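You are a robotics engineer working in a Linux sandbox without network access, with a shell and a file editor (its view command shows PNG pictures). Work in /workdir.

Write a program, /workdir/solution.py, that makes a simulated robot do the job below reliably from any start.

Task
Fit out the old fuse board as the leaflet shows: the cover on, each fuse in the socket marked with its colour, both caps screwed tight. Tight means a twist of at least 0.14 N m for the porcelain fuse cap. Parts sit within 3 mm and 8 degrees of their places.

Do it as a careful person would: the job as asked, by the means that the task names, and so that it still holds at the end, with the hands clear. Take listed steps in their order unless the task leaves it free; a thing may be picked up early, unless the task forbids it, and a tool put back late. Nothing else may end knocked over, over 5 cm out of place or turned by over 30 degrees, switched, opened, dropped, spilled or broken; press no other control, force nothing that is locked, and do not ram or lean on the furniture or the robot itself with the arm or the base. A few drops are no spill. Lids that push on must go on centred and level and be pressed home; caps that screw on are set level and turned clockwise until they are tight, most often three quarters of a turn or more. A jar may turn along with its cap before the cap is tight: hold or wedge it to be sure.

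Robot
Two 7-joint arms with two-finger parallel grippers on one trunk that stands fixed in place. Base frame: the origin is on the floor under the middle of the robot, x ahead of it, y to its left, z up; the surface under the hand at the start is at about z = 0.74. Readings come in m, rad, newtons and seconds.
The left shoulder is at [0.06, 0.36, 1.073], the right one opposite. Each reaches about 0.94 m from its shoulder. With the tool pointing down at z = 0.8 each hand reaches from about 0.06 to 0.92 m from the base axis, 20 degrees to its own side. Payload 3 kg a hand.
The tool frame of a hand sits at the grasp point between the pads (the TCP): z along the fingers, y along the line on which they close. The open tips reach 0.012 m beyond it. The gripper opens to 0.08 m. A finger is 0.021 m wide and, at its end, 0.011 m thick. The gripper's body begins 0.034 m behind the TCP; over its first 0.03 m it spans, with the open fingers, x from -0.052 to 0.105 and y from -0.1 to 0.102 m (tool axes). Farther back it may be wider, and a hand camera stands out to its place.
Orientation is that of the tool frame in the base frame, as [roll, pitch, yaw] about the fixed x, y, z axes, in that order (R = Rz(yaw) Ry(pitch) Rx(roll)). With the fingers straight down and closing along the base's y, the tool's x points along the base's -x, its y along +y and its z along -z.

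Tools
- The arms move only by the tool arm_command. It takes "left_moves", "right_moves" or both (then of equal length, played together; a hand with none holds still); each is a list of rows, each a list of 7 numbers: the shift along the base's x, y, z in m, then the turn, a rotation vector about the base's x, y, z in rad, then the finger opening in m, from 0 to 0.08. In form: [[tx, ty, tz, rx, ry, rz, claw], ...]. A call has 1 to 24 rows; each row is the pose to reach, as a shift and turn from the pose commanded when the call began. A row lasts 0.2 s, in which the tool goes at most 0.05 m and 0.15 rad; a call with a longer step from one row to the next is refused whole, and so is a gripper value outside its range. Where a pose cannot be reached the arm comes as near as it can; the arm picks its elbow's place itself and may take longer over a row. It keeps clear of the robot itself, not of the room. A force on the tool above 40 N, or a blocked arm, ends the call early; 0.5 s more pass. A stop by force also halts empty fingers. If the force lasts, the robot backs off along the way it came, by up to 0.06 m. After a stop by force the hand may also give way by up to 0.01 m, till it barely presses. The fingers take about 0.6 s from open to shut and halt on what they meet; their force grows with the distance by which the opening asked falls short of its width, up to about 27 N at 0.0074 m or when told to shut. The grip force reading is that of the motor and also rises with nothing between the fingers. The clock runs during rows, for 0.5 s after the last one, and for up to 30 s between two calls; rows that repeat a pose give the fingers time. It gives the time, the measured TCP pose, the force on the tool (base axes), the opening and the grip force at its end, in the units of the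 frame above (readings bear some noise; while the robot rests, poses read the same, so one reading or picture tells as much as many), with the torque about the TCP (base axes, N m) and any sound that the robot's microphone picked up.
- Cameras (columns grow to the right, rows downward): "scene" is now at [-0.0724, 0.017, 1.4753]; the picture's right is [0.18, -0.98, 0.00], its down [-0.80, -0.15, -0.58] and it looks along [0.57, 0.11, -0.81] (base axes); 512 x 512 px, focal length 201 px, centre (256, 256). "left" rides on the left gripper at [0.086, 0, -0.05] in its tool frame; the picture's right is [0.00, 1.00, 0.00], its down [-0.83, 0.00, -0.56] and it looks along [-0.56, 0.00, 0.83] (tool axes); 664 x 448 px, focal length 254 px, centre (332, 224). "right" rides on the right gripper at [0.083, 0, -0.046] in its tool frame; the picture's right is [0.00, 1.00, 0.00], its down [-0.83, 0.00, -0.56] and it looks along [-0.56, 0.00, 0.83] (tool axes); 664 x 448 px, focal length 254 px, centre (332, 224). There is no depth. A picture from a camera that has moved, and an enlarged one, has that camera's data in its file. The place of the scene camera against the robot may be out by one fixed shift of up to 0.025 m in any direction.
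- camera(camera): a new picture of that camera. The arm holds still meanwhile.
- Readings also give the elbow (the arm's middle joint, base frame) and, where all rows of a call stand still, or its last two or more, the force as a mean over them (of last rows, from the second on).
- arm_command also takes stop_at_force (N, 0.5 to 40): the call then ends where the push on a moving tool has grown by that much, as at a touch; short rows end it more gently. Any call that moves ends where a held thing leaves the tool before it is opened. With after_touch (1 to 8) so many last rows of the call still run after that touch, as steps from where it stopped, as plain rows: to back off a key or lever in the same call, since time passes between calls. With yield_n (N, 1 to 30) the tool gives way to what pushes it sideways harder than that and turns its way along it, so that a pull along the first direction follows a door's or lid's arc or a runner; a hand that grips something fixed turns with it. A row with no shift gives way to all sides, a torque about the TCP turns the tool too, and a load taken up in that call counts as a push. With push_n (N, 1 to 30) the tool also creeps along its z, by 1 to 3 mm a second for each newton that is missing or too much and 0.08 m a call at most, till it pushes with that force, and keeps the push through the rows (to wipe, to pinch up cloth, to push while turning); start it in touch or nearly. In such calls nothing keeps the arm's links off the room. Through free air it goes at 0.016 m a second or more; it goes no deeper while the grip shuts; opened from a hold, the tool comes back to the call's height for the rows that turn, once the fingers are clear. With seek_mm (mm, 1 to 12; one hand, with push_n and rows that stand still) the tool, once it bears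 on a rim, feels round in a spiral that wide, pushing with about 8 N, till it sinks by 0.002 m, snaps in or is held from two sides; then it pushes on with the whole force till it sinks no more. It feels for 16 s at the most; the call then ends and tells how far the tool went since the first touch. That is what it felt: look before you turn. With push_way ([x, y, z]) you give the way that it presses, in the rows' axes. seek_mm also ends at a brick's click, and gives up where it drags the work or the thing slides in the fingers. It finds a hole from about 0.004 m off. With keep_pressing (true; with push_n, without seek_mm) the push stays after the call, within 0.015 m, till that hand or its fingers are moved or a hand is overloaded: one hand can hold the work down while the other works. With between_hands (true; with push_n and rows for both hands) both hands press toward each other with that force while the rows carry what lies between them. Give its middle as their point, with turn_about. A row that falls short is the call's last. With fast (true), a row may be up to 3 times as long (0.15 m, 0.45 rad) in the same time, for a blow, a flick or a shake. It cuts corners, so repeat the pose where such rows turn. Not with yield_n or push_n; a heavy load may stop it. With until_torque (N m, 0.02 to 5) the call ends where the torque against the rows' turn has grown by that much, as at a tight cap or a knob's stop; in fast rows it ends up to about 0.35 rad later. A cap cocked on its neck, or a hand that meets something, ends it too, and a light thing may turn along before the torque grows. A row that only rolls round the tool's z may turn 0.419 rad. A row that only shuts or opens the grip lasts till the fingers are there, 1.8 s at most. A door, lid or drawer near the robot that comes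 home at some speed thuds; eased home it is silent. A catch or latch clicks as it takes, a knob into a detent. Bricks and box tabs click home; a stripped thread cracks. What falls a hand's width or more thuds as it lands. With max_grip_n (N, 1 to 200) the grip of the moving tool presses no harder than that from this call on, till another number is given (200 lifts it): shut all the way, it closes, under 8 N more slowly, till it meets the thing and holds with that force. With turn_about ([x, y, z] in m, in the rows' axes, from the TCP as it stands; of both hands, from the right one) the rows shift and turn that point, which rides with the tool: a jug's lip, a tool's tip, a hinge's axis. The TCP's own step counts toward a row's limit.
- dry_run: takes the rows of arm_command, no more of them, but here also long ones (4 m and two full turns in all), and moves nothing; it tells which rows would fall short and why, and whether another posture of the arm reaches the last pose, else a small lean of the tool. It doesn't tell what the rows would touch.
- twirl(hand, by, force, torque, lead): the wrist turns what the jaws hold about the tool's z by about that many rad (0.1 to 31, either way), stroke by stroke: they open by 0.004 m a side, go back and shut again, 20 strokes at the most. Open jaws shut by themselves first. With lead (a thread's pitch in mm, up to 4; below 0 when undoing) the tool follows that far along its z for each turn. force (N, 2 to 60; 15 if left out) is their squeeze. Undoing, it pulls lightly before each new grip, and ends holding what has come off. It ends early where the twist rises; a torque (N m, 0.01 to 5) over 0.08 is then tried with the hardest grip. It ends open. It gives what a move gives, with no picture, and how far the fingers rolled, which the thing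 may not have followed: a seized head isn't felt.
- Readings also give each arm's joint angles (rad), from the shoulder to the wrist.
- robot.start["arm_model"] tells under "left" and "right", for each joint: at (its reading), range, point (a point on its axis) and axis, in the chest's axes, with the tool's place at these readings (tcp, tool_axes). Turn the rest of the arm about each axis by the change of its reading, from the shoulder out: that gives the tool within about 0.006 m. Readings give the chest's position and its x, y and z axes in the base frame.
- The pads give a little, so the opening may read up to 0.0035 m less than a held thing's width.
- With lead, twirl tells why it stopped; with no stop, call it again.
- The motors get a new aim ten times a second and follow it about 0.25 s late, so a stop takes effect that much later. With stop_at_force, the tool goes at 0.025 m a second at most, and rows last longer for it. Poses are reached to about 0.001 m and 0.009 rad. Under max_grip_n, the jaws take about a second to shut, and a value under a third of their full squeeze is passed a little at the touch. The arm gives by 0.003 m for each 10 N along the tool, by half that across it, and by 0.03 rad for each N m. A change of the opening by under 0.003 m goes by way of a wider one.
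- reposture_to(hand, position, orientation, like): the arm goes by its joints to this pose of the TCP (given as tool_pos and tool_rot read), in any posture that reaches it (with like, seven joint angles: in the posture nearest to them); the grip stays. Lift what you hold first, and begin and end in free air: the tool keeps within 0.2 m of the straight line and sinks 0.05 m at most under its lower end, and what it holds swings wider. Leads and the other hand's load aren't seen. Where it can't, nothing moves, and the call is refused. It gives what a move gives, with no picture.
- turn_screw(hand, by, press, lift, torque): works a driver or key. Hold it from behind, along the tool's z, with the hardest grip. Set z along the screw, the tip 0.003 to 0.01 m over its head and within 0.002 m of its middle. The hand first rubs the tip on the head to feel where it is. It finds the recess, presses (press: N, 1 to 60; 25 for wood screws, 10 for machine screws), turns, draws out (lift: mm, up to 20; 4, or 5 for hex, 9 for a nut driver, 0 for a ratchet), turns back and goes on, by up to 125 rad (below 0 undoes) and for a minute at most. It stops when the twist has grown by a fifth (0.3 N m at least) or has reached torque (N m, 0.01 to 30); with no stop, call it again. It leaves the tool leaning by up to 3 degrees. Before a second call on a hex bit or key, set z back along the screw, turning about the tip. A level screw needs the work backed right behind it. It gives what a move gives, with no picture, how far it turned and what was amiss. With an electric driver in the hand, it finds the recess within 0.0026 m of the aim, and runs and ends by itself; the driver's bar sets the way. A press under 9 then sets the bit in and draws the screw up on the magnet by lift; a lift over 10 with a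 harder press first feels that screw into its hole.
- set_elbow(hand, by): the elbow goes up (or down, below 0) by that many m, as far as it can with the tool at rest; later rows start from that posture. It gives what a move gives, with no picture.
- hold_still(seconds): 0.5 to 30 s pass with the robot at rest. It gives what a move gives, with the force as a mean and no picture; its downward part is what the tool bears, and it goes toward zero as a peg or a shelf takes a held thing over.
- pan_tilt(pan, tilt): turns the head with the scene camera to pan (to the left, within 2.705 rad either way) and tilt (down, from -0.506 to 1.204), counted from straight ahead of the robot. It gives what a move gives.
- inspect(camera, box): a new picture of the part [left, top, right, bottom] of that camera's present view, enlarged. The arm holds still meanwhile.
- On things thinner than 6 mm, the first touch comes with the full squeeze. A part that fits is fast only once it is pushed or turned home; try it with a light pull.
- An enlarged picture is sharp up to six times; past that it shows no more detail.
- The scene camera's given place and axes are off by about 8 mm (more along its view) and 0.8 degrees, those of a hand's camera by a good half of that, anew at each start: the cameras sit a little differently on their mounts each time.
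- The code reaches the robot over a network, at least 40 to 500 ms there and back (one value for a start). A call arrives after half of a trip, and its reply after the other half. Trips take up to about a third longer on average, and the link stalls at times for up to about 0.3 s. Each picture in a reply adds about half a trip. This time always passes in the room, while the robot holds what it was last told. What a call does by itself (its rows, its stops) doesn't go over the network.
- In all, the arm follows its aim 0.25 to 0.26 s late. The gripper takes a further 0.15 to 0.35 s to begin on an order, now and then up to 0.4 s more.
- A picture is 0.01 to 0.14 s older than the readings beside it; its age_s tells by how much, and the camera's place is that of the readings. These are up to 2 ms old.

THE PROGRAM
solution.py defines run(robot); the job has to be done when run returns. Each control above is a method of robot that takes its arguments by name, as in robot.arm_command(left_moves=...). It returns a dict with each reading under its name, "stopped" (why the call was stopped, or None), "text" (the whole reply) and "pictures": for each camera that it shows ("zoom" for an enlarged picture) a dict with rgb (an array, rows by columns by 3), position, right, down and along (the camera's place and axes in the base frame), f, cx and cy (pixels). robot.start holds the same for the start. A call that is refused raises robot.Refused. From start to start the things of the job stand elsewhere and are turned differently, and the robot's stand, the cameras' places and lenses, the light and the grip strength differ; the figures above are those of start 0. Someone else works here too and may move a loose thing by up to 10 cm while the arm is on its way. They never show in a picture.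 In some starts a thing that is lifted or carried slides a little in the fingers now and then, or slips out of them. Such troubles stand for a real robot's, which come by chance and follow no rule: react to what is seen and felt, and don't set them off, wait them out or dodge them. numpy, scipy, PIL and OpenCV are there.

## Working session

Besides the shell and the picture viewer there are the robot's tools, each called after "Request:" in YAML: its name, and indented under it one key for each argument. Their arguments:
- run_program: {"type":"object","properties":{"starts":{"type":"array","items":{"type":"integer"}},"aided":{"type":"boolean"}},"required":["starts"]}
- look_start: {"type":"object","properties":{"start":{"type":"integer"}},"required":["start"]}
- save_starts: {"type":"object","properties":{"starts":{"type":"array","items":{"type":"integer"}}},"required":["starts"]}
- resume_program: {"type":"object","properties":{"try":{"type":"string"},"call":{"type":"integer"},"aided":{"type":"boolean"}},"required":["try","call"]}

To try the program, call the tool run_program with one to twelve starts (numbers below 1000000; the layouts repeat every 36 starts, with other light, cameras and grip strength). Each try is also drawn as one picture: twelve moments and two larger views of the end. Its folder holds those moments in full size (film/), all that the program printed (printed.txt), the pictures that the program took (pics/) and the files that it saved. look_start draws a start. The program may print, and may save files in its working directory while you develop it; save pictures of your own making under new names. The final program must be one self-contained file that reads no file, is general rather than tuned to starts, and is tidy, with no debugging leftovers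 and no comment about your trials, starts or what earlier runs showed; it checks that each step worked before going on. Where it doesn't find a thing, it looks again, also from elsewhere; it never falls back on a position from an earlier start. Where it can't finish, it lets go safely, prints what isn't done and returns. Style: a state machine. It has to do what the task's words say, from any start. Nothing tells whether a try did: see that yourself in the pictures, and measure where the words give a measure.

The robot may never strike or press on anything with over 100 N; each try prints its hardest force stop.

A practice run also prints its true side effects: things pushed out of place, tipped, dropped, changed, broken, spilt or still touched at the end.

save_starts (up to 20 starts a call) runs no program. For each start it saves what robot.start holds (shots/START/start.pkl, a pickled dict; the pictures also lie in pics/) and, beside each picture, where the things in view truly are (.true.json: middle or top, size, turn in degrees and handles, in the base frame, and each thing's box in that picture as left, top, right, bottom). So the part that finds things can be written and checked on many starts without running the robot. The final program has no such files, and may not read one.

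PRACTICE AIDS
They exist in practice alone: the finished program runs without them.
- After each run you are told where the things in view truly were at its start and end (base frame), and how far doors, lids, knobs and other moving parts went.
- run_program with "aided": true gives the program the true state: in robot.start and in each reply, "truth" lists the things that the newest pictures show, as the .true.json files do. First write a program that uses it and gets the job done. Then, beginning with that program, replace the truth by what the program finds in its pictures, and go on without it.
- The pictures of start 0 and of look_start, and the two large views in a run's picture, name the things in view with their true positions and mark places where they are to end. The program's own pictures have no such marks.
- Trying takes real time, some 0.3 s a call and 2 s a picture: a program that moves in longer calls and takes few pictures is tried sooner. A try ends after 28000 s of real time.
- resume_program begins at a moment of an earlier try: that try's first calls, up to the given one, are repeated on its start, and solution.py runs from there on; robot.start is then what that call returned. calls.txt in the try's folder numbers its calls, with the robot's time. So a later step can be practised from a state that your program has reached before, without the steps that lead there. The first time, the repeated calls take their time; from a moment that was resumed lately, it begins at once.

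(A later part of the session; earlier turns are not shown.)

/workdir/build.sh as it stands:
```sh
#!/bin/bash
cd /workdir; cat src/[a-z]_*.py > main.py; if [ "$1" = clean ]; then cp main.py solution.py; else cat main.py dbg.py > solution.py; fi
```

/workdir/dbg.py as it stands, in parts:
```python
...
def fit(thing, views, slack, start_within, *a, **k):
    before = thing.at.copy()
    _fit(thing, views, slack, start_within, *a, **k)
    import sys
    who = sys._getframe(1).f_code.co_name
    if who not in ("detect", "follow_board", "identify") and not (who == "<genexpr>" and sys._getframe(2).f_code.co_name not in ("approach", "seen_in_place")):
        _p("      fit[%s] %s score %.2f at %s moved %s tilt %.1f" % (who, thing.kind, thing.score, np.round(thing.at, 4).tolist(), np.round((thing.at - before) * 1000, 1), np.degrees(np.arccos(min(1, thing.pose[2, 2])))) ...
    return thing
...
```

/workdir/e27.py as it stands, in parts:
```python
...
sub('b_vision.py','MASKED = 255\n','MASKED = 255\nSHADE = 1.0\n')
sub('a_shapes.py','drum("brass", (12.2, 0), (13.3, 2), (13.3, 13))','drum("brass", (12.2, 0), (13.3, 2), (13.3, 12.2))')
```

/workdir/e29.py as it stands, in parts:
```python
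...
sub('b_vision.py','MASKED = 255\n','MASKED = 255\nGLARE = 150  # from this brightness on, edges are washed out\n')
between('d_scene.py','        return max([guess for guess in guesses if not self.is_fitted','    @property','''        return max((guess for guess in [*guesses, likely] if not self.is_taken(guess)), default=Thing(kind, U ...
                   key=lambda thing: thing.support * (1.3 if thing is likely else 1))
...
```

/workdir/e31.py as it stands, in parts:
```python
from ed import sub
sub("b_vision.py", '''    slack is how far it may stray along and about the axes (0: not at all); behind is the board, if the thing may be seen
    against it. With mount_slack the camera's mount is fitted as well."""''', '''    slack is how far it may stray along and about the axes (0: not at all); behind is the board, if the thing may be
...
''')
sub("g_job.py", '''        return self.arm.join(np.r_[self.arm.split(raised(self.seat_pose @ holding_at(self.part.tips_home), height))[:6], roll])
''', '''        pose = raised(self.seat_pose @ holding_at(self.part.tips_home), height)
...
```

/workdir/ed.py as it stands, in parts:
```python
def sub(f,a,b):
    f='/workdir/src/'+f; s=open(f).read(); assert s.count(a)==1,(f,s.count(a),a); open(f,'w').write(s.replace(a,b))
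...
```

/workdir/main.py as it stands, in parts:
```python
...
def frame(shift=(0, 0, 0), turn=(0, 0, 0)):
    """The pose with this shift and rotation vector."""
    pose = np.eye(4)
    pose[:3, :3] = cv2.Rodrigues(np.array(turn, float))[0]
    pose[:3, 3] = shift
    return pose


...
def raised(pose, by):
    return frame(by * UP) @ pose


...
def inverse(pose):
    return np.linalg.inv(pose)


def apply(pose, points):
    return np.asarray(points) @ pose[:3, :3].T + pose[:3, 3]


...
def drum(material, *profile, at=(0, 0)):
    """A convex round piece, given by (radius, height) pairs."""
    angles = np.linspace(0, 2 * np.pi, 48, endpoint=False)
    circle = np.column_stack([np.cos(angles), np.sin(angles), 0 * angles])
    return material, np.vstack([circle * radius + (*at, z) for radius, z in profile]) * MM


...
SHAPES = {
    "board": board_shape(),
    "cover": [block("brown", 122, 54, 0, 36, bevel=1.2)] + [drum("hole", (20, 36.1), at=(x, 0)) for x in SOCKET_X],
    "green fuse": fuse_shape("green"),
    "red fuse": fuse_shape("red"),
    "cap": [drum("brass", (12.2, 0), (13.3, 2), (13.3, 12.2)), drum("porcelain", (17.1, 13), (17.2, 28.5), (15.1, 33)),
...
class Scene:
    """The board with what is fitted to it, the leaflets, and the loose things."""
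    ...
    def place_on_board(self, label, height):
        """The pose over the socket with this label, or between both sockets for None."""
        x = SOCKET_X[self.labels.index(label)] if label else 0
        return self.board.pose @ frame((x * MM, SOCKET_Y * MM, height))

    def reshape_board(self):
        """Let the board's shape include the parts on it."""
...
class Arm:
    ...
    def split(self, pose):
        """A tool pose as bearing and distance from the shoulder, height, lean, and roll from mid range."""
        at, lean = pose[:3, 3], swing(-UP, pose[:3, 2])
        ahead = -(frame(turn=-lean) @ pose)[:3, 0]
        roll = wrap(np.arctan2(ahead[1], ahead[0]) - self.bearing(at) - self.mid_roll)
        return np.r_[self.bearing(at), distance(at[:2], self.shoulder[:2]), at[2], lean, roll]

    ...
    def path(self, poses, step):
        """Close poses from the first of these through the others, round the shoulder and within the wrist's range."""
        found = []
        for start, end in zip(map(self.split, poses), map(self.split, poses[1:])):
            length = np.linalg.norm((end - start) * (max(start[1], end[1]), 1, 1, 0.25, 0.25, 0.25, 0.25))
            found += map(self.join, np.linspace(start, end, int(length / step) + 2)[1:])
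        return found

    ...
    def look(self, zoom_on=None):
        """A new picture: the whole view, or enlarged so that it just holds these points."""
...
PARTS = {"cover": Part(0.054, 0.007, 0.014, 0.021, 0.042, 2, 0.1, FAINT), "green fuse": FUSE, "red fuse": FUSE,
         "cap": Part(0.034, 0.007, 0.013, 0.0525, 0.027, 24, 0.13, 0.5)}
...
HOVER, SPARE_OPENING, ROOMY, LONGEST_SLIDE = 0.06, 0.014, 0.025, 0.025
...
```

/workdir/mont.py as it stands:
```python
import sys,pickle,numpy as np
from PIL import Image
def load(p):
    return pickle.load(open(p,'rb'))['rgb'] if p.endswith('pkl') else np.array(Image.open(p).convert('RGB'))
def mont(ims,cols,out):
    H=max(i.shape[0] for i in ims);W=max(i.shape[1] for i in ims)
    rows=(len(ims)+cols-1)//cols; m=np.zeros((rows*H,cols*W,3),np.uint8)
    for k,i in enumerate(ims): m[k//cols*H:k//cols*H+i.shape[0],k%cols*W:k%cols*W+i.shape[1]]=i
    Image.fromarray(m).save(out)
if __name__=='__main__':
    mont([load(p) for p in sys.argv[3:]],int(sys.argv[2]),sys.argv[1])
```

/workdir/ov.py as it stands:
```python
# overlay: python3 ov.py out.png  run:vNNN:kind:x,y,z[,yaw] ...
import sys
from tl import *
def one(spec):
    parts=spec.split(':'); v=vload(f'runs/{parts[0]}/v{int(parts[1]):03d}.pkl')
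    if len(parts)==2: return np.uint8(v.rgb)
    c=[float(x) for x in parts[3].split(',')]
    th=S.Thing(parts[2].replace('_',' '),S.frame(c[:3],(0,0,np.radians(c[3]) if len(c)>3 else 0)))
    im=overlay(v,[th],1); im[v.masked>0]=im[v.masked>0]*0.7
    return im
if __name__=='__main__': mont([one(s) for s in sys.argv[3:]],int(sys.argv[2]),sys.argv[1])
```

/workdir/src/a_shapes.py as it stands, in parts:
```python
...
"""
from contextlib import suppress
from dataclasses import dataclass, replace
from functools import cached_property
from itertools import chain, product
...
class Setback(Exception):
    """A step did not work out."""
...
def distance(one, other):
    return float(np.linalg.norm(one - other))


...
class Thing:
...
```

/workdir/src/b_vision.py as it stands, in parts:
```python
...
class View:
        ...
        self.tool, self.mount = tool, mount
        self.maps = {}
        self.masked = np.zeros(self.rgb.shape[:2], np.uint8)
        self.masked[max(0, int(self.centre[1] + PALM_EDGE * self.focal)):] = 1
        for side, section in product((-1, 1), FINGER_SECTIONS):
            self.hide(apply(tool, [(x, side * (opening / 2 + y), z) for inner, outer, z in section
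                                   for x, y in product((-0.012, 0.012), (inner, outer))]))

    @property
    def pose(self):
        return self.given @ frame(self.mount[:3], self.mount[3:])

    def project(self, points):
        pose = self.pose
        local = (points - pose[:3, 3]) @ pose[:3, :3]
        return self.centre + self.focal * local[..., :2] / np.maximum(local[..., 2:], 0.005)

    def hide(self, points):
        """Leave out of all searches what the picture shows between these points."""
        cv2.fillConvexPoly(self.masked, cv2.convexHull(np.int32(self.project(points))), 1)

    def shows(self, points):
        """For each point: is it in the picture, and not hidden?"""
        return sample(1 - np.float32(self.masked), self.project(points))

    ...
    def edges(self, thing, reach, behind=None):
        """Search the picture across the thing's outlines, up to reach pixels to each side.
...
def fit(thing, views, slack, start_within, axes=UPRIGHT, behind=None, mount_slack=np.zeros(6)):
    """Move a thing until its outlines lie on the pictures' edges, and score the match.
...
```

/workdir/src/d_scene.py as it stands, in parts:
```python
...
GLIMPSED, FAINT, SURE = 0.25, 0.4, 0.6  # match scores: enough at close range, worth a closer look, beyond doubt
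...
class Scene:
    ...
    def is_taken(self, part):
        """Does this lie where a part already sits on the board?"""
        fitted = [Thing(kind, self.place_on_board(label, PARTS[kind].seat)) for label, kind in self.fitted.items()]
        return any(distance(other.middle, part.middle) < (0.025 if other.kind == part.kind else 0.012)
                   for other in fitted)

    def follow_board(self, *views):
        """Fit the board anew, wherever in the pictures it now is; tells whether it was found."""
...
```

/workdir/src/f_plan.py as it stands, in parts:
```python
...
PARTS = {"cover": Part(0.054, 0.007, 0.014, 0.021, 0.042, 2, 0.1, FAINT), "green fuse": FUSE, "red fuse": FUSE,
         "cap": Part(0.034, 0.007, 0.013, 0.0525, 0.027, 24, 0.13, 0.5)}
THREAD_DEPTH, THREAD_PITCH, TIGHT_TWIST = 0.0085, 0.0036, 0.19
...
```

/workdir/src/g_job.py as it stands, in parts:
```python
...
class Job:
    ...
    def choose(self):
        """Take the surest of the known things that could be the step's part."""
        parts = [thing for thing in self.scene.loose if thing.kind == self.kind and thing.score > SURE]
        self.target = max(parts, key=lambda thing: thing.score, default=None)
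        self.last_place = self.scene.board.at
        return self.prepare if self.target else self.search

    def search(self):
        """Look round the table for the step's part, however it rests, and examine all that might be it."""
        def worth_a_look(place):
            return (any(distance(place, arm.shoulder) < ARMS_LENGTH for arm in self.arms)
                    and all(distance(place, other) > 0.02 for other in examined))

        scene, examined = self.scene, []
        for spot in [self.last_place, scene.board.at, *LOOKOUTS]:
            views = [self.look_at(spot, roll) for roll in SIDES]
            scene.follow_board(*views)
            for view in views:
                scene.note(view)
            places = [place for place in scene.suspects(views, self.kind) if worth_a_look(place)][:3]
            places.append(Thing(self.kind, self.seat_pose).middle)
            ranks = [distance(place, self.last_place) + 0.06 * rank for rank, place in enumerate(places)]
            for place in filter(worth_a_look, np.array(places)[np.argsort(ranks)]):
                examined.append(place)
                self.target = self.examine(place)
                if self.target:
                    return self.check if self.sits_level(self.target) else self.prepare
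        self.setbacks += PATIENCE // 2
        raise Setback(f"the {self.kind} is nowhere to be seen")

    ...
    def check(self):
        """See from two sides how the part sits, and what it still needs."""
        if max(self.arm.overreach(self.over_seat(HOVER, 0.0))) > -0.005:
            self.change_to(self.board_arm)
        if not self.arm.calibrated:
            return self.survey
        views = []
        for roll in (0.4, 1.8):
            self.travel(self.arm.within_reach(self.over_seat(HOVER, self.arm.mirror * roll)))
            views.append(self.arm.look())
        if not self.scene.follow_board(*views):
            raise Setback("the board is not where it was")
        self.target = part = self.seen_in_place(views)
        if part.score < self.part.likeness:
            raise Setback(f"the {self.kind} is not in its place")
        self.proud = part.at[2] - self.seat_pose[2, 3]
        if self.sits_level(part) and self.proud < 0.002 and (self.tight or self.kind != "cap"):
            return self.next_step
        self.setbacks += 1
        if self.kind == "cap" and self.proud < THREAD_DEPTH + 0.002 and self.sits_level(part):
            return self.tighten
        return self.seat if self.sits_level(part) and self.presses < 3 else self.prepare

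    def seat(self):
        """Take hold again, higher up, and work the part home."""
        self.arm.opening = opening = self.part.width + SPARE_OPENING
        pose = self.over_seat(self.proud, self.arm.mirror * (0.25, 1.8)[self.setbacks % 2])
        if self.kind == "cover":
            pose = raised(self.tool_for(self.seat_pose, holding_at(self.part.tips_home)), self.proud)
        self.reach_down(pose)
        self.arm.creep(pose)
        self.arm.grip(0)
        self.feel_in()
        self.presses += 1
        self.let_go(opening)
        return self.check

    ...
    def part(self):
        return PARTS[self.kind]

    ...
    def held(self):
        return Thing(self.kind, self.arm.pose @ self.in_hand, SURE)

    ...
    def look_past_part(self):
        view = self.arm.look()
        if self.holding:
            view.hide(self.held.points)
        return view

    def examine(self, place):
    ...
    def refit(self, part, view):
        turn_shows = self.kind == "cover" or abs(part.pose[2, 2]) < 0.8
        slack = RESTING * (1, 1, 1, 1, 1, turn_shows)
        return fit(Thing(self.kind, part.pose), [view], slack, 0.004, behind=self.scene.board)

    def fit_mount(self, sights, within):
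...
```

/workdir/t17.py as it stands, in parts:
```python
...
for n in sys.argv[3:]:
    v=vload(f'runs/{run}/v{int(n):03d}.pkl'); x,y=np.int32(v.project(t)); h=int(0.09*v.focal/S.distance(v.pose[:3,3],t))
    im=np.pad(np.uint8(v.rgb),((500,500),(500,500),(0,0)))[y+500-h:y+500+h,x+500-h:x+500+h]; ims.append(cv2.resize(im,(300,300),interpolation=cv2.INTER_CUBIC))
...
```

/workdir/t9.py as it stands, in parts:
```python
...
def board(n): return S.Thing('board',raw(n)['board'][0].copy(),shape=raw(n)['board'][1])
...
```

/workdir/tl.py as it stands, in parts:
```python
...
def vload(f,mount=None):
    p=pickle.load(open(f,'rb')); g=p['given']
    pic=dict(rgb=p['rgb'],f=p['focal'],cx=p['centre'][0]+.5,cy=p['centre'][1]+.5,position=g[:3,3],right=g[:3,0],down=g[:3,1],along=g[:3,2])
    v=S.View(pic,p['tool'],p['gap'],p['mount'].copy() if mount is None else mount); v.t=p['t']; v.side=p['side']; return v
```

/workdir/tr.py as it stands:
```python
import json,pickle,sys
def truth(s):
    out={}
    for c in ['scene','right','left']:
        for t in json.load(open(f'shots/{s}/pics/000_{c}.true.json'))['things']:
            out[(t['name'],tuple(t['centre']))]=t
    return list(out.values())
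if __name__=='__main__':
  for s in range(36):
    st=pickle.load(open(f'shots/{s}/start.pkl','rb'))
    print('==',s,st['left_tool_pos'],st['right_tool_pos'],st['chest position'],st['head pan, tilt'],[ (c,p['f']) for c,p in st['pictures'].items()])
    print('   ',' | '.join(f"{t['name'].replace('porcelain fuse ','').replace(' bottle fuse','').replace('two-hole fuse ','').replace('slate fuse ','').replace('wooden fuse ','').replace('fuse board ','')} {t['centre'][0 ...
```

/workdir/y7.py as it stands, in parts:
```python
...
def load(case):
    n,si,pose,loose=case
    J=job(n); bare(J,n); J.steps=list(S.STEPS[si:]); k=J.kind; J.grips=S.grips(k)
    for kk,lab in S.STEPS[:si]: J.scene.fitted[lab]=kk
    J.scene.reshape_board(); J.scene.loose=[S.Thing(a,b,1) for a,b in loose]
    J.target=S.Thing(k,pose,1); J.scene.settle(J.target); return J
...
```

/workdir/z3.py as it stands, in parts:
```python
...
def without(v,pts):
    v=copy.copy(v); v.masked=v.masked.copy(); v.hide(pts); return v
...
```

```bash
cd /workdir; cat > e32.py <<'EOF'
from ed import sub
sub("a_shapes.py", "from contextlib import suppress\n", "from contextlib import suppress\nfrom copy import copy\n")
sub("b_vision.py", '''    def shows(self, points):''', '''    def without(self, thing):
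        """A copy of this view in which the thing's place is left out."""
        view = copy(self)
        view.masked = self.masked.copy()
        view.hide(thing.points)
        return view

    def shows(self, points):''')
sub("d_scene.py", "(0.025 if other.kind == part.kind else 0.012)", "(0.025 if other.kind == part.kind else 0.008)")
sub("g_job.py", '''        if not self.scene.follow_board(*views):
            raise Setback("the board is not where it was")''', '''        if not self.scene.follow_board(*(view.without(self.seated) for view in views)):
            raise Setback("the board is not where it was")''')
sub("g_job.py", '''            scene.follow_board(*views)
            for view in views:''', '''            scene.follow_board(*(view.without(self.seated) for view in views))
            for view in views:''')
sub("g_job.py", "places.append(Thing(self.kind, self.seat_pose).middle)", "places.append(self.seated.middle)")
sub("g_job.py", '''    @property
    def board_arm(self):''', '''    @property
    def seated(self):
        return Thing(self.kind, self.seat_pose)

    @property
    def board_arm(self):''')
sub("g_job.py", '''        view = self.arm.look()
        if self.holding:
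            view.hide(self.held.points)
        return view
''', '''        view = self.arm.look()
        return view.without(self.held) if self.holding else view
''')
sub("g_job.py", '''        return fit(Thing(self.kind, part.pose), [view], slack, 0.004, behind=self.scene.board)
''', '''        tries = [fit(Thing(self.kind, part.pose), [view], slack, within, behind=self.scene.board)
                 for within in (0.002, 0.004)]
        return max(tries, key=lambda thing: thing.score - 20 * distance(thing.at, part.at))
''')
sub("g_job.py", '''        """Take the surest of the known things that could be the step's part."""
        parts = [thing for thing in self.scene.loose if thing.kind == self.kind and thing.score > SURE]
        self.target = max(parts, key=lambda thing: thing.score, default=None)
        self.last_place = self.scene.board.at
''', '''        """Of the known things that could be the step's part, take a sure one near the board."""
        self.last_place = board = self.scene.board.at
        parts = [thing for thing in self.scene.loose if thing.kind == self.kind and thing.score > SURE]
        self.target = max(parts, key=lambda thing: thing.score - 0.5 * distance(thing.at, board), default=None)
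''')
sub("g_job.py", "self.arm.opening = opening = self.part.width + SPARE_OPENING\n", "self.arm.opening = opening = self.part.width + SPARE_OPENING + 0.01  # it may lean\n")
EOF
python3 e32.py; sed -i 's/if who not in ("detect", "follow_board", "identify") and not/if who not in ("detect", "follow_board", "identify", "<listcomp>x") and not/' dbg.py; ./build.sh; python3 -c "import main"; python3 --version
```

```text
Python 3.13.15
```

```bash
cd /workdir; cat > marg.py <<'EOF'
import sys,re,glob,os,collections,numpy as np
D=collections.defaultdict(list)
for run in sorted(sum((glob.glob('runs/'+p) for p in sys.argv[1:]),[])):
    if not os.path.exists(run+'/log.txt'): continue
    blocks=[]
    for l in open(run+'/log.txt'):
        m=re.match(r'^[0-9.]+ ([A-Z_]+)',l)
        if m: blocks.append([m.group(1),[],False])
        f=re.match(r'\s+fit\[(.*?)\] (.*) score ([0-9.]+) at \[(.*)\] moved \[(.*)\] tilt (.*)',l)
        if f: blocks[-1][1].append((f.group(2),float(f.group(3)),eval(f.group(4)),float(f.group(6))))
    for i,(name,fits,_) in enumerate(blocks):
        if not fits or name in('SEARCH','RECOVER'): continue
        nxt=blocks[i+1][0] if i+1<len(blocks) else ''
        best=max(fits,key=lambda f:f[1]) if name!='SURVEY' else min(fits[1::2] or fits,key=lambda f:f[1])
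        kind=best[0].split()[-1]
        D[name,kind].append((best[1],run[5:]))
        if name=='CHECK' and nxt=='NEXT_STEP': D['final z',kind].append((best[2][2],run[5:])); D['final tilt',kind].append((best[3],run[5:]))
for k,v in sorted(D.items()):
    v.sort(); print(k,len(v),'low',[(a,b[4:].replace('start','')) for a,b in v[:4]],'median',v[len(v)//2][0],'max',v[-1][0])
EOF
python3 marg.py '045_*' '038_*'
```

```text
('APPROACH', 'cap') 46 low [(0.0, '70'), (0.0, '205'), (0.0, '206'), (0.0, '211')] median 0.88 max 1.0
('APPROACH', 'cover') 26 low [(0.0, '215'), (0.04, '200'), (0.65, '204'), (0.72, '55')] median 0.87 max 0.96
('APPROACH', 'fuse') 40 low [(0.76, '47'), (0.81, '211'), (0.81, '215'), (0.82, '203')] median 0.92 max 1.0
('CARRY', 'cap') 40 low [(0.28, '214'), (0.48, '40'), (0.58, '203'), (0.58, '47')] median 0.82 max 0.95
('CARRY', 'cover') 20 low [(0.49, '207'), (0.54, '200'), (0.6, '40'), (0.64, '204')] median 0.87 max 0.99
('CARRY', 'fuse') 40 low [(0.57, '40'), (0.69, '203'), (0.7, '47'), (0.72, '215')] median 0.87 max 0.98
('CHECK', 'cap') 77 low [(0.68, '210'), (0.68, '210'), (0.7, '213'), (0.71, '70')] median 0.84 max 0.95
('CHECK', 'cover') 20 low [(0.69, '204'), (0.71, '205'), (0.72, '47'), (0.74, '215')] median 0.85 max 0.93
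('CHECK', 'fuse') 49 low [(0.9, '201'), (0.91, '200'), (0.93, '200'), (0.93, '207')] median 0.97 max 1.0
('GRASP', 'cap') 41 low [(0.36, '205'), (0.4, '208'), (0.41, '213'), (0.44, '205')] median 0.59 max 0.74
('GRASP', 'cover') 23 low [(0.51, '55'), (0.55, '204'), (0.63, '202'), (0.67, '55')] median 0.81 max 0.99
('GRASP', 'fuse') 40 low [(0.63, '40'), (0.66, '201'), (0.67, '211'), (0.7, '47')] median 0.83 max 0.98
('PUT_DOWN', 'cover') 2 low [(0.78, '55'), (0.88, '200')] median 0.88 max 0.88
('SURVEY', 'board') 22 low [(0.83, '200'), (0.88, '205'), (0.89, '201'), (0.9, '213')] median 0.93 max 0.95
('final tilt', 'cap') 37 low [(0.5, '205'), (1.0, '211'), (1.1, '208'), (1.1, '214')] median 2.3 max 5.2
('final tilt', 'cover') 20 low [(0.2, '55'), (0.3, '70'), (0.4, '202'), (0.4, '207')] median 0.6 max 1.9
('final tilt', 'fuse') 40 low [(0.8, '205'), (1.1, '202'), (1.1, '40'), (1.2, '201')] median 2.0 max 3.3
('final z', 'cap') 37 low [(0.7908, '211'), (0.7913, '202'), (0.7913, '208'), (0.7913, '214')] median 0.7918 max 0.7928
('final z', 'cover') 20 low [(0.7589, '47'), (0.7593, '201'), (0.7594, '211'), (0.7596, '208')] median 0.7598 max 0.7609
('final z', 'fuse') 40 low [(0.7678, '47'), (0.7678, '211'), (0.7679, '207'), (0.768, '202')] median 0.7685 max 0.7694
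```

```bash
cd /workdir; grep -n -E "CARRY|v0(2[7-9]|3[6-9])|measure_hold" runs/045_start214/log.txt | awk '/cap/ || /v0/' | cut -c1-150 | sed -n 1,60p | awk 'NR<14 || NR>38'; python3 ov.py o.png 2 045_start214:28 045_start214:29 045_start214:36 045_start214:38
```

```text
186:    v027 zoom
192:220.1 CARRY [('cap', 'green')]
194:    v028 whole
195:    v029 zoom
196:      fit[measure_hold] cap score 0.82 at [0.6386, -0.1036, 0.8484] moved [ 0.3 -0.5  0.5] tilt 0.1
197:      fit[measure_hold] cap score 0.22 at [0.6401, -0.0993, 0.8395] moved [ 1.8  3.7 -3.5] tilt 0.6
198:      fit[measure_hold] cap score 0.08 at [0.6384, -0.1026, 0.8386] moved [0.1 0.5 0.7] tilt 0.1
199:      fit[measure_hold] cap score 0.08 at [0.6388, -0.1007, 0.8308] moved [ 0.5  2.3 -2.1] tilt 3.0
200:      fit[measure_hold] cap score 0.09 at [0.6387, -0.1027, 0.8309] moved [0.5 0.4 3. ] tilt 0.0
201:      fit[measure_hold] cap score 0.11 at [0.6386, -0.1027, 0.8247] moved [0.3 0.4 1.8] tilt 1.6
299:    v036 zoom
305:379.4 CARRY [('cap', 'red')]
307:    v037 whole
333:      fit[measure_hold] cap score 0.25 at [0.6825, -0.0486, 0.8509] moved [ 0.  -1.9 -1.5] tilt 25.8
334:      fit[measure_hold] cap score 0.26 at [0.6824, -0.0484, 0.8501] moved [-0.1 -1.6  2.7] tilt 25.5
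335:      fit[measure_hold] cap score 0.16 at [0.6826, -0.0477, 0.8422] moved [ 0.1 -1.  -0.2] tilt 25.6
336:      fit[measure_hold] cap score 0.23 at [0.6827, -0.0477, 0.837] moved [ 0.1 -0.9 -0.4] tilt 25.6
337:      fit[measure_hold] cap score 0.21 at [0.683, -0.0471, 0.8335] moved [ 0.4 -0.4  1.1] tilt 25.6
338:      fit[measure_hold] cap score 0.13 at [0.6832, -0.0466, 0.8299] moved [0.7 0.2 2.6] tilt 25.7
339:      fit[measure_hold] cap score 0.21 at [0.68, -0.0778, 0.8561] moved [0.5 1.9 0.1] tilt 35.3
340:      fit[measure_hold] cap score 0.13 at [0.6799, -0.0774, 0.8504] moved [ 0.4  2.2 -0.6] tilt 36.8
341:      fit[measure_hold] cap score 0.18 at [0.6798, -0.0795, 0.8427] moved [ 0.3  0.2 -3.2] tilt 42.8
342:      fit[measure_hold] cap score 0.20 at [0.6795, -0.0771, 0.8376] moved [-0.   2.5 -3.4] tilt 38.7
343:      fit[measure_hold] cap score 0.26 at [0.6792, -0.0754, 0.8339] moved [-0.3  4.3 -2.1] tilt 36.2
344:      fit[measure_hold] cap score 0.08 at [0.6799, -0.0787, 0.8287] moved [ 0.4  1.  -2.3] tilt 39.7
345:      fit[measure_hold] cap score 0.00 at [0.6831, -0.0404, 0.8566] moved [0. 0. 0.] tilt 39.9
346:      fit[measure_hold] cap score 0.22 at [0.6828, -0.043, 0.851] moved [-0.3 -2.5 -0.6] tilt 40.4
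347:      fit[measure_hold] cap score 0.13 at [0.6837, -0.0418, 0.8491] moved [ 0.6 -1.4  2.5] tilt 40.7
348:      fit[measure_hold] cap score 0.20 at [0.6832, -0.0427, 0.8396] moved [ 0.1 -2.2 -2. ] tilt 40.2
349:      fit[measure_hold] cap score 0.21 at [0.6831, -0.0426, 0.8366] moved [-0.  -2.2  0. ] tilt 39.7
350:      fit[measure_hold] cap score 0.18 at [0.6837, -0.0417, 0.8324] moved [ 0.6 -1.2  0.8] tilt 39.6
362:    v039 whole
```

View /workdir/o.png

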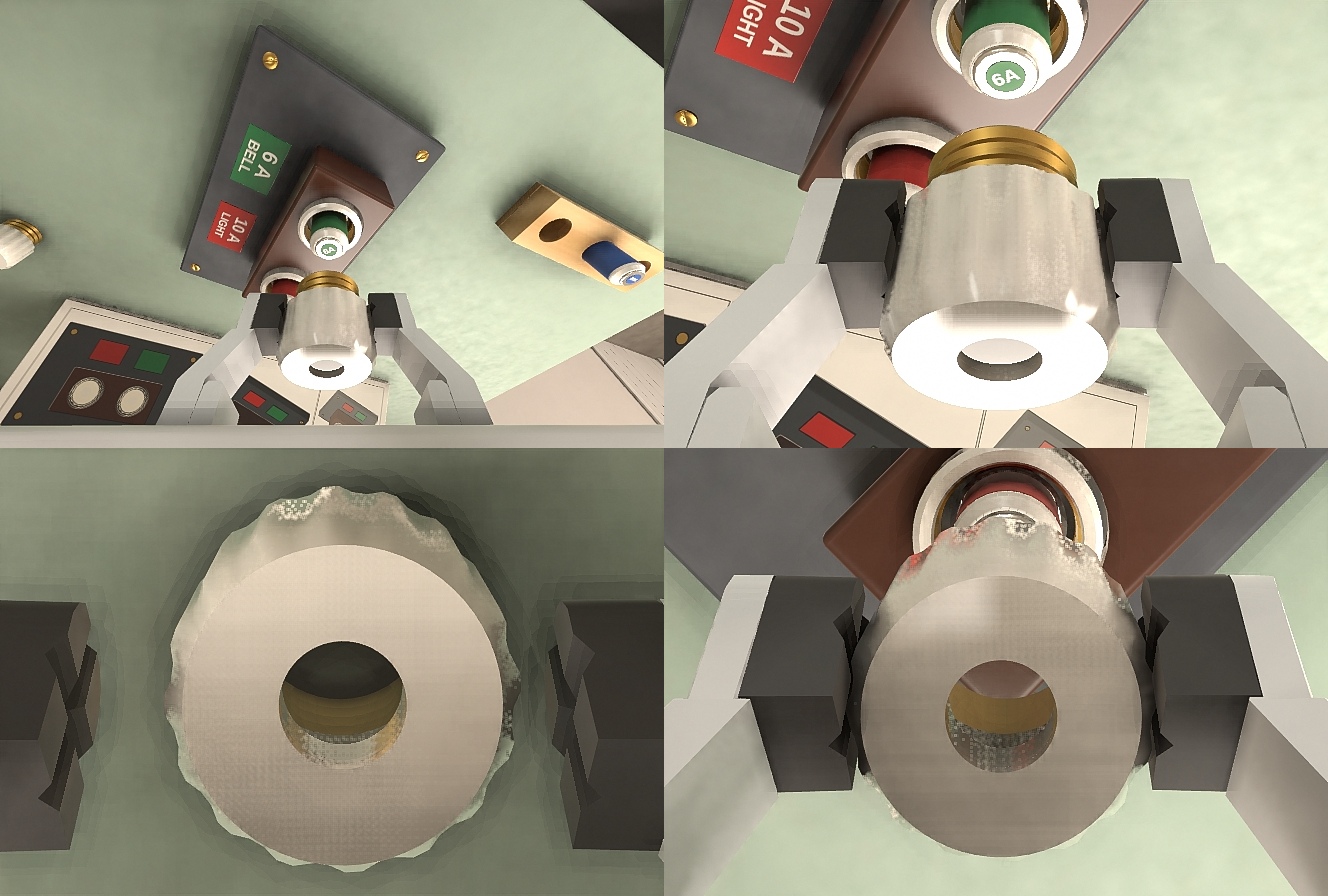

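```bash
cd /workdir; export OMP_NUM_THREADS=1 OPENBLAS_NUM_THREADS=1; cat > z5.py <<'EOF'
import sys,re,glob,os,collections
from tl import *
base=list(S.SHAPES['cap'])
variants={'base':base,'h6.0':base+[S.drum('hole',(6.0,33.05))],'h6.3':base+[S.drum('hole',(6.3,33.05))]}
R=collections.defaultdict(list)
for run in sorted(glob.glob('runs/045_*')+glob.glob('runs/038_*')):
    blocks=[]
    for l in open(run+'/log.txt'):
        m=re.match(r'^[0-9.]+ ([A-Z_]+) (.*)',l)
        if m: blocks.append([m.group(1),[],[],m.group(2)])
        m=re.match(r'\s+v(\d+) ',l)
        if m: blocks[-1][1].append(int(m.group(1)))
        f=re.match(r'\s+fit\[(.*?)\] (.*) score ([0-9.]+) at \[(.*)\] moved \[(.*)\] tilt (.*)',l)
        if f: blocks[-1][2].append((float(f.group(3)),eval(f.group(4))))
    for name,ns,fits,step in blocks:
        if "'cap'" not in step or name not in('APPROACH','GRASP','CARRY','CHECK') or not fits: continue
        if name=='CARRY': ns=ns[-1:]
        vs=[vload(f'{run}/v{n:03d}.pkl') for n in ns]; p=pickle.load(open(f'{run}/v{ns[0]:03d}.pkl','rb')); B=S.Thing('board',p['board'][0],shape=p['board'][1])
        sc,at=max(fits); row=[]
        if sc==0: continue
        for k,sh in variants.items():
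            if name=='CARRY': t=S.fit(S.Thing('cap',p['tool']@p['in_hand'],shape=sh),vs,S.IN_HAND,0.003,p['tool'],B)
            elif name=='CHECK': t=S.fit(S.Thing('cap',S.frame(at),shape=sh),vs,S.IN_PLACE,0.004,behind=B)
            else: t=S.fit(S.Thing('cap',S.frame(at),shape=sh),vs,S.RESTING*(1,1,1,1,1,0),0.003,behind=B)
            if k=='base': t0=t
            row.append((t.score,np.degrees(np.arccos(min(1,t.pose[2,2]))),1000*np.linalg.norm(t.middle-t0.middle),t.at[2]*1000))
        R[name].append(row)
        if name=='CARRY' and row[0][0]<0.6: print(run,ns,np.array(row)[:,:3].ravel())
for k,v in R.items():
    v=np.array(v); print(k,len(v))
    for i,n in enumerate(variants):
        z=v[:,i,3]; z=z[z<796] if k=='CHECK' else z
        print('  ',n,'score mean %.2f min %.2f | tilt mean %.1f max %.1f | diff mean %.2f max %.2f | z %.1f sd %.2f'%(v[:,i,0].mean(),v[:,i,0].min(),v[:,i,1].mean(),v[:,i,1].max(),v[:,i,2].mean(),v[:,i,2].max(),z.mean(),z.std()))
EOF
python3 z5.py
```

```text
runs/038_start203 [37] [0.59 0.77 0.   0.68 0.45 0.34 0.55 1.27 0.64]
runs/038_start40 [37] [0.28 1.28 0.   0.49 0.98 0.64 0.45 3.23 3.18]
runs/045_start214 [38] [0.28 1.03 0.   0.68 0.38 0.78 0.65 2.71 2.66]
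APPROACH 42
   base score mean 0.88 min 0.68 | tilt mean 0.0 max 0.0 | diff mean 0.00 max 0.00 | z 739.9 sd 0.80
   h6.0 score mean 0.89 min 0.73 | tilt mean 0.0 max 0.0 | diff mean 0.18 max 0.53 | z 739.8 sd 0.81
   h6.3 score mean 0.88 min 0.71 | tilt mean 0.0 max 0.0 | diff mean 0.23 max 0.72 | z 739.7 sd 0.85
GRASP 41
   base score mean 0.59 min 0.40 | tilt mean 0.0 max 0.0 | diff mean 0.00 max 0.00 | z 739.8 sd 0.44
   h6.0 score mean 0.63 min 0.40 | tilt mean 0.0 max 0.0 | diff mean 0.34 max 2.92 | z 739.8 sd 0.68
   h6.3 score mean 0.49 min 0.33 | tilt mean 0.0 max 0.0 | diff mean 0.52 max 2.73 | z 739.9 sd 0.73
CARRY 40
   base score mean 0.76 min 0.28 | tilt mean 0.8 max 2.8 | diff mean 0.00 max 0.00 | z 848.7 sd 1.62
   h6.0 score mean 0.76 min 0.33 | tilt mean 0.8 max 2.2 | diff mean 0.62 max 8.06 | z 848.8 sd 1.35
   h6.3 score mean 0.67 min 0.35 | tilt mean 1.2 max 3.2 | diff mean 0.77 max 7.97 | z 848.6 sd 1.61
CHECK 77
   base score mean 0.81 min 0.66 | tilt mean 2.3 max 6.3 | diff mean 0.00 max 0.00 | z 791.9 sd 0.40
   h6.0 score mean 0.86 min 0.72 | tilt mean 0.5 max 1.5 | diff mean 0.22 max 0.63 | z 791.7 sd 0.42
   h6.3 score mean 0.82 min 0.66 | tilt mean 1.3 max 2.8 | diff mean 0.20 max 0.58 | z 791.7 sd 0.41
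```

```bash
cd /workdir; export OMP_NUM_THREADS=1 OPENBLAS_NUM_THREADS=1; sed -i "s/^variants=.*/variants={'base':base,'h6.0':base+[S.drum('hole',(6.0,33.05))],'h5.85':base+[S.drum('hole',(5.85,33.05))]}/; s/if name=='CARRY' and row\[0\]\[0\]<0.6: print(run,ns,/if row[1][2]>1.2 or row[1][0]<0.5: print(name,run,ns,/" z5.py; python3 z5.py; cat y5.py | head -30; ls runs/*/tr*.pkl | wc -l
```

```text
CARRY runs/038_start201 [37] [0.64 2.78 0.   0.63 2.05 1.72 0.62 1.62 1.64]
GRASP runs/038_start202 [35] [0.52 0.   0.   0.49 0.   0.47 0.47 0.   0.14]
GRASP runs/038_start40 [35] [0.57 0.   0.   0.49 0.   0.2  0.51 0.   0.16]
CARRY runs/038_start40 [37] [0.28 1.28 0.   0.49 0.98 0.64 0.49 0.77 0.82]
GRASP runs/038_start47 [34] [0.54 0.   0.   0.42 0.   0.4  0.5  0.   0.16]
CARRY runs/038_start47 [36] [0.61 1.87 0.   0.33 1.58 2.89 0.34 1.54 3.29]
CARRY runs/038_start70 [29] [0.86 0.83 0.   0.53 1.39 2.17 0.57 1.16 1.68]
GRASP runs/045_start205 [44] [0.44 0.   0.   0.4  0.   2.92 0.4  0.   3.  ]
GRASP runs/045_start205 [60] [0.46 0.   0.   0.44 0.   1.92 0.45 0.   1.8 ]
CARRY runs/045_start205 [62] [0.62 2.53 0.   0.44 1.37 2.68 0.45 1.35 2.55]
CARRY runs/045_start207 [37] [0.63 0.35 0.   0.46 2.2  8.06 0.47 2.19 8.01]
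GRASP runs/045_start208 [37] [0.4  0.   0.   0.43 0.   0.54 0.46 0.   0.36]
GRASP runs/045_start213 [27] [0.41 0.   0.   0.45 0.   1.04 0.44 0.   1.05]
APPROACH 42
   base score mean 0.88 min 0.68 | tilt mean 0.0 max 0.0 | diff mean 0.00 max 0.00 | z 739.9 sd 0.80
   h6.0 score mean 0.89 min 0.73 | tilt mean 0.0 max 0.0 | diff mean 0.18 max 0.53 | z 739.8 sd 0.81
   h5.85 score mean 0.89 min 0.73 | tilt mean 0.0 max 0.0 | diff mean 0.12 max 0.44 | z 739.8 sd 0.76
GRASP 41
   base score mean 0.59 min 0.40 | tilt mean 0.0 max 0.0 | diff mean 0.00 max 0.00 | z 739.8 sd 0.44
   h6.0 score mean 0.63 min 0.40 | tilt mean 0.0 max 0.0 | diff mean 0.34 max 2.92 | z 739.8 sd 0.68
   h5.85 score mean 0.63 min 0.40 | tilt mean 0.0 max 0.0 | diff mean 0.31 max 3.00 | z 739.9 sd 0.67
CARRY 40
   base score mean 0.76 min 0.28 | tilt mean 0.8 max 2.8 | diff mean 0.00 max 0.00 | z 848.7 sd 1.62
   h6.0 score mean 0.76 min 0.33 | tilt mean 0.8 max 2.2 | diff mean 0.62 max 8.06 | z 848.8 sd 1.35
   h5.85 score mean 0.76 min 0.34 | tilt mean 0.8 max 2.2 | diff mean 0.67 max 8.01 | z 848.9 sd 1.40
CHECK 77
   base score mean 0.81 min 0.66 | tilt mean 2.3 max 6.3 | diff mean 0.00 max 0.00 | z 791.9 sd 0.40
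   h6.0 score mean 0.86 min 0.72 | tilt mean 0.5 max 1.5 | diff mean 0.22 max 0.63 | z 791.7 sd 0.42
   h5.85 score mean 0.86 min 0.72 | tilt mean 0.5 max 1.8 | diff mean 0.25 max 0.74 | z 791.7 sd 0.42
import pickle,numpy as np
R=pickle.load(open('y4_0.pkl','rb'))+pickle.load(open('y4_1.pkl','rb'))
for kind in ('cap','fuse'):
    rows=[r for r in R if kind in r[1]]
    for i in range(2,len(R[0])):
        T=np.array([r[i] for r in rows if r[2][2]<0.005]); F=np.array([r[i] for r in rows if r[2][2]>0.012])
        print(kind,i,'true',len(T),'score',np.round(np.percentile(T[:,0],[0,2,5,10,50]),2),'sup',np.round(np.percentile(T[:,1],[0,2,5,10,50])),'err',np.round(np.percentile(T[:,2],[50,90])*1000,2))
        print('     false',len(F),'top by support',[(round(float(a),2),round(b)) for a,b,_ in F[np.argsort(-F[:,1])][:8]])
    for r in sorted([r for r in rows if r[2][2]<0.005],key=lambda r:r[2][0])[:8]: print('   ',r[0],[(round(a,2),round(b)) for a,b,_ in r[2:]])
    for r in sorted([r for r in rows if r[2][2]>0.012],key=lambda r:-r[-1][1])[:6]: print('  F',r[0],[(round(a,2),round(b),round(c*1000)) for a,b,c in r[2:]])
503
```

```bash
cd /workdir; export OMP_NUM_THREADS=1 OPENBLAS_NUM_THREADS=1; cat > z6.py <<'EOF'
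import sys
from tl import *
base=list(S.SHAPES['cap']); ims=[]
for spec in sys.argv[1:]:
    run,n=spec.split(':'); v=vload(f'runs/{run}/v{int(n):03d}.pkl'); p=pickle.load(open(f'runs/{run}/v{int(n):03d}.pkl','rb')); B=S.Thing('board',p['board'][0],shape=p['board'][1])
    for sh in (base,base+[S.drum('hole',(5.95,33.05))]):
        t=S.fit(S.Thing('cap',p['tool']@p['in_hand'],shape=sh),[v],S.IN_HAND,0.003,p['tool'],B)
        print(spec,t.score,(S.inverse(p['tool'])@t.pose)[:3,3]*1000,p['in_hand'][:3,3]*1000)
        im=np.uint8(v.rgb).copy(); pts,nn,seen,cl=v.edges(t,2,B); px=v.project(S.apply(t.pose,pts))
        for a,q,c in zip(px,seen,cl): cv2.circle(im,tuple(np.int32(a)),2,(0,255,255) if c>.5 and np.linalg.norm(a-q)<1.3 else (255,0,255),-1)
        ims.append(im)
mont(ims,2,'o.png')
EOF
python3 z6.py 045_start207:37 038_start47:36 038_start70:29
```

```text
045_start207:37 0.6306279688059508 [ 0.93  0.06 22.15] [ 0.56  0.   18.94]
045_start207:37 0.46265470026465366 [ 5.9  -0.07 16.47] [ 0.56  0.   18.94]
038_start47:36 0.6123084072878986 [-4.32 -1.18 24.41] [-3.96  0.   19.5 ]
038_start47:36 0.33577519335185246 [-2.11 -1.14 22.03] [-3.96  0.   19.5 ]
038_start70:29 0.8620689655172413 [ 1.34 -0.57 21.08] [ 0.6   0.   19.52]
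038_start70:29 0.5747126436781609 [ 2.34 -0.56 20.03] [ 0.6   0.   19.52]
```

View /workdir/o.png

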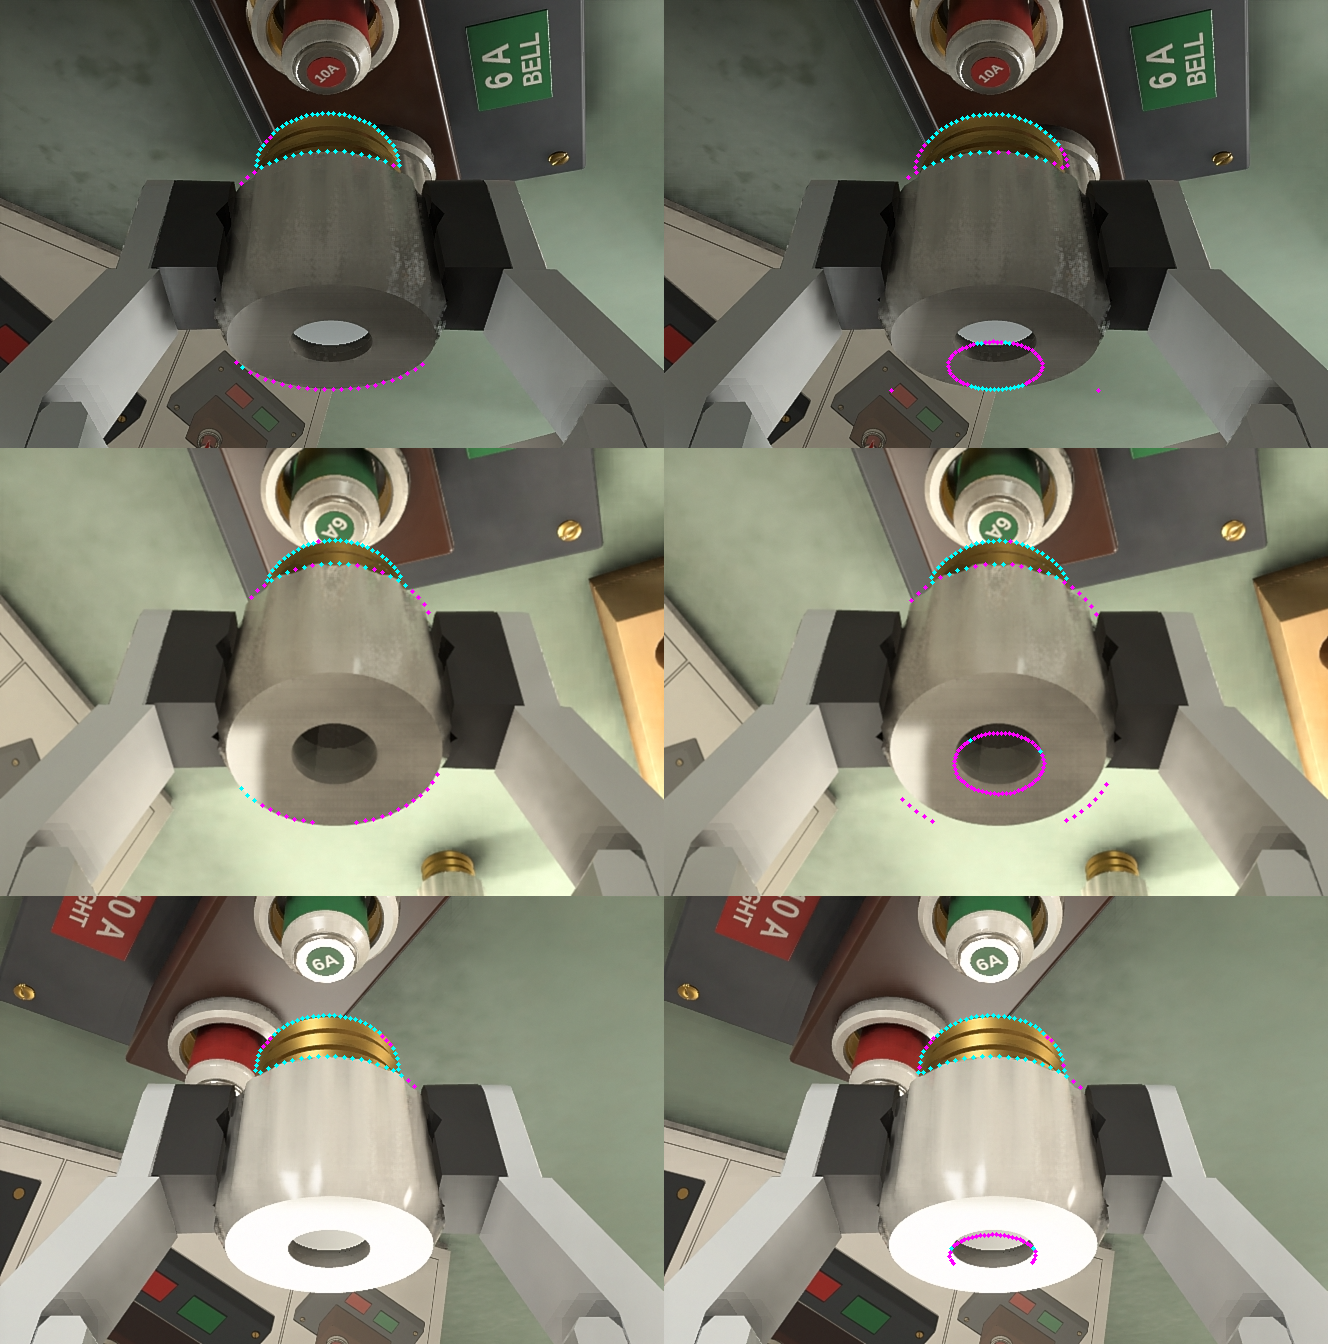

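```bash
cd /workdir; export OMP_NUM_THREADS=1 OPENBLAS_NUM_THREADS=1; cat > z7.py <<'EOF'
import sys,re,glob,os,collections
from tl import *
base=list(S.SHAPES['cap'])
variants={'base':base,'h6.0':base+[S.drum('hole',(6.0,33.05))]}
R=collections.defaultdict(list)
for run in sorted(glob.glob('runs/045_*')+glob.glob('runs/038_*')):
    blocks=[]
    for l in open(run+'/log.txt'):
        m=re.match(r'^[0-9.]+ ([A-Z_]+) (.*)',l)
        if m: blocks.append([m.group(1),[],m.group(2)])
        m=re.match(r'\s+v(\d+) ',l)
        if m: blocks[-1][1].append(int(m.group(1)))
    for name,ns,step in blocks:
        if name!='CHECK' or 'cover' in step or len(ns)<2: continue
        vs=[vload(f'{run}/v{n:03d}.pkl') for n in ns]; p=pickle.load(open(f'{run}/v{ns[0]:03d}.pkl','rb')); B=S.Thing('board',p['board'][0],shape=p['board'][1])
        kind,label=p['step'][0]; sc=S.Scene(B); sc.labels=tuple([m for m,_ in B.shape if m in('green','red')][:2])
        if kind!='cap':
            sc.fitted={None:'cover','green':'green fuse'}; sc.fitted[label]=kind; sc.reshape_board()
        seat=sc.place_on_board(label,S.PARTS['cap'].seat); row=[]
        for k,sh in variants.items():
            t=max((S.fit(S.Thing('cap',S.raised(seat,pr),shape=sh),vs,S.IN_PLACE,0.004,behind=B) for pr in np.arange(5)*0.004),key=lambda t:t.support)
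            row.append((t.score,np.degrees(np.arccos(min(1,t.pose[2,2]))),(t.at[2]-seat[2,3])*1000))
        R[kind=='cap'].append(row)
for k,v in R.items():
    v=np.array(v); print('cap there' if k else 'no cap',len(v))
    for i,n in enumerate(variants): print('  ',n,'score',np.percentile(v[:,i,0],[0,10,50,90,100]),'tilt',np.percentile(v[:,i,1],[50,90,100]),'proud',np.sort(v[:,i,2]).round(1)[[0,len(v)//2-4,len(v)//2+2,-1]])
EOF
python3 z7.py
```

```text
no cap 49
   base score [0.07 0.13 0.21 0.29 0.34] tilt [ 1.88  4.33 11.57] proud [-8.8 -2.4 -0.7 18.2]
   h6.0 score [0.15 0.2  0.28 0.36 0.42] tilt [3.58 5.89 9.09] proud [-6.8 -4.5 -2.9  5.2]
cap there 84
   base score [0.68 0.72 0.82 0.93 0.95] tilt [1.78 3.91 5.8 ] proud [-1.7  0.1  7.5  9. ]
   h6.0 score [0.74 0.8  0.86 0.94 0.96] tilt [0.4  0.77 1.3 ] proud [-1.9  0.   7.4  8.9]
```

```bash
cd /workdir; sed -i 's/"cap": Part(0.034, 0.007, 0.013, 0.0525, 0.027, 24, 0.13, 0.5)/"cap": Part(0.034, 0.007, 0.013, 0.0525, 0.027, 24, 0.15, 0.5)/' src/f_plan.py; grep -n '"cap": Part' src/f_plan.py; ./build.sh; python3 -c "import main"; cp -r src bak/src_e32
```

```text
19:         "cap": Part(0.034, 0.007, 0.013, 0.0525, 0.027, 24, 0.15, 0.5)}
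```

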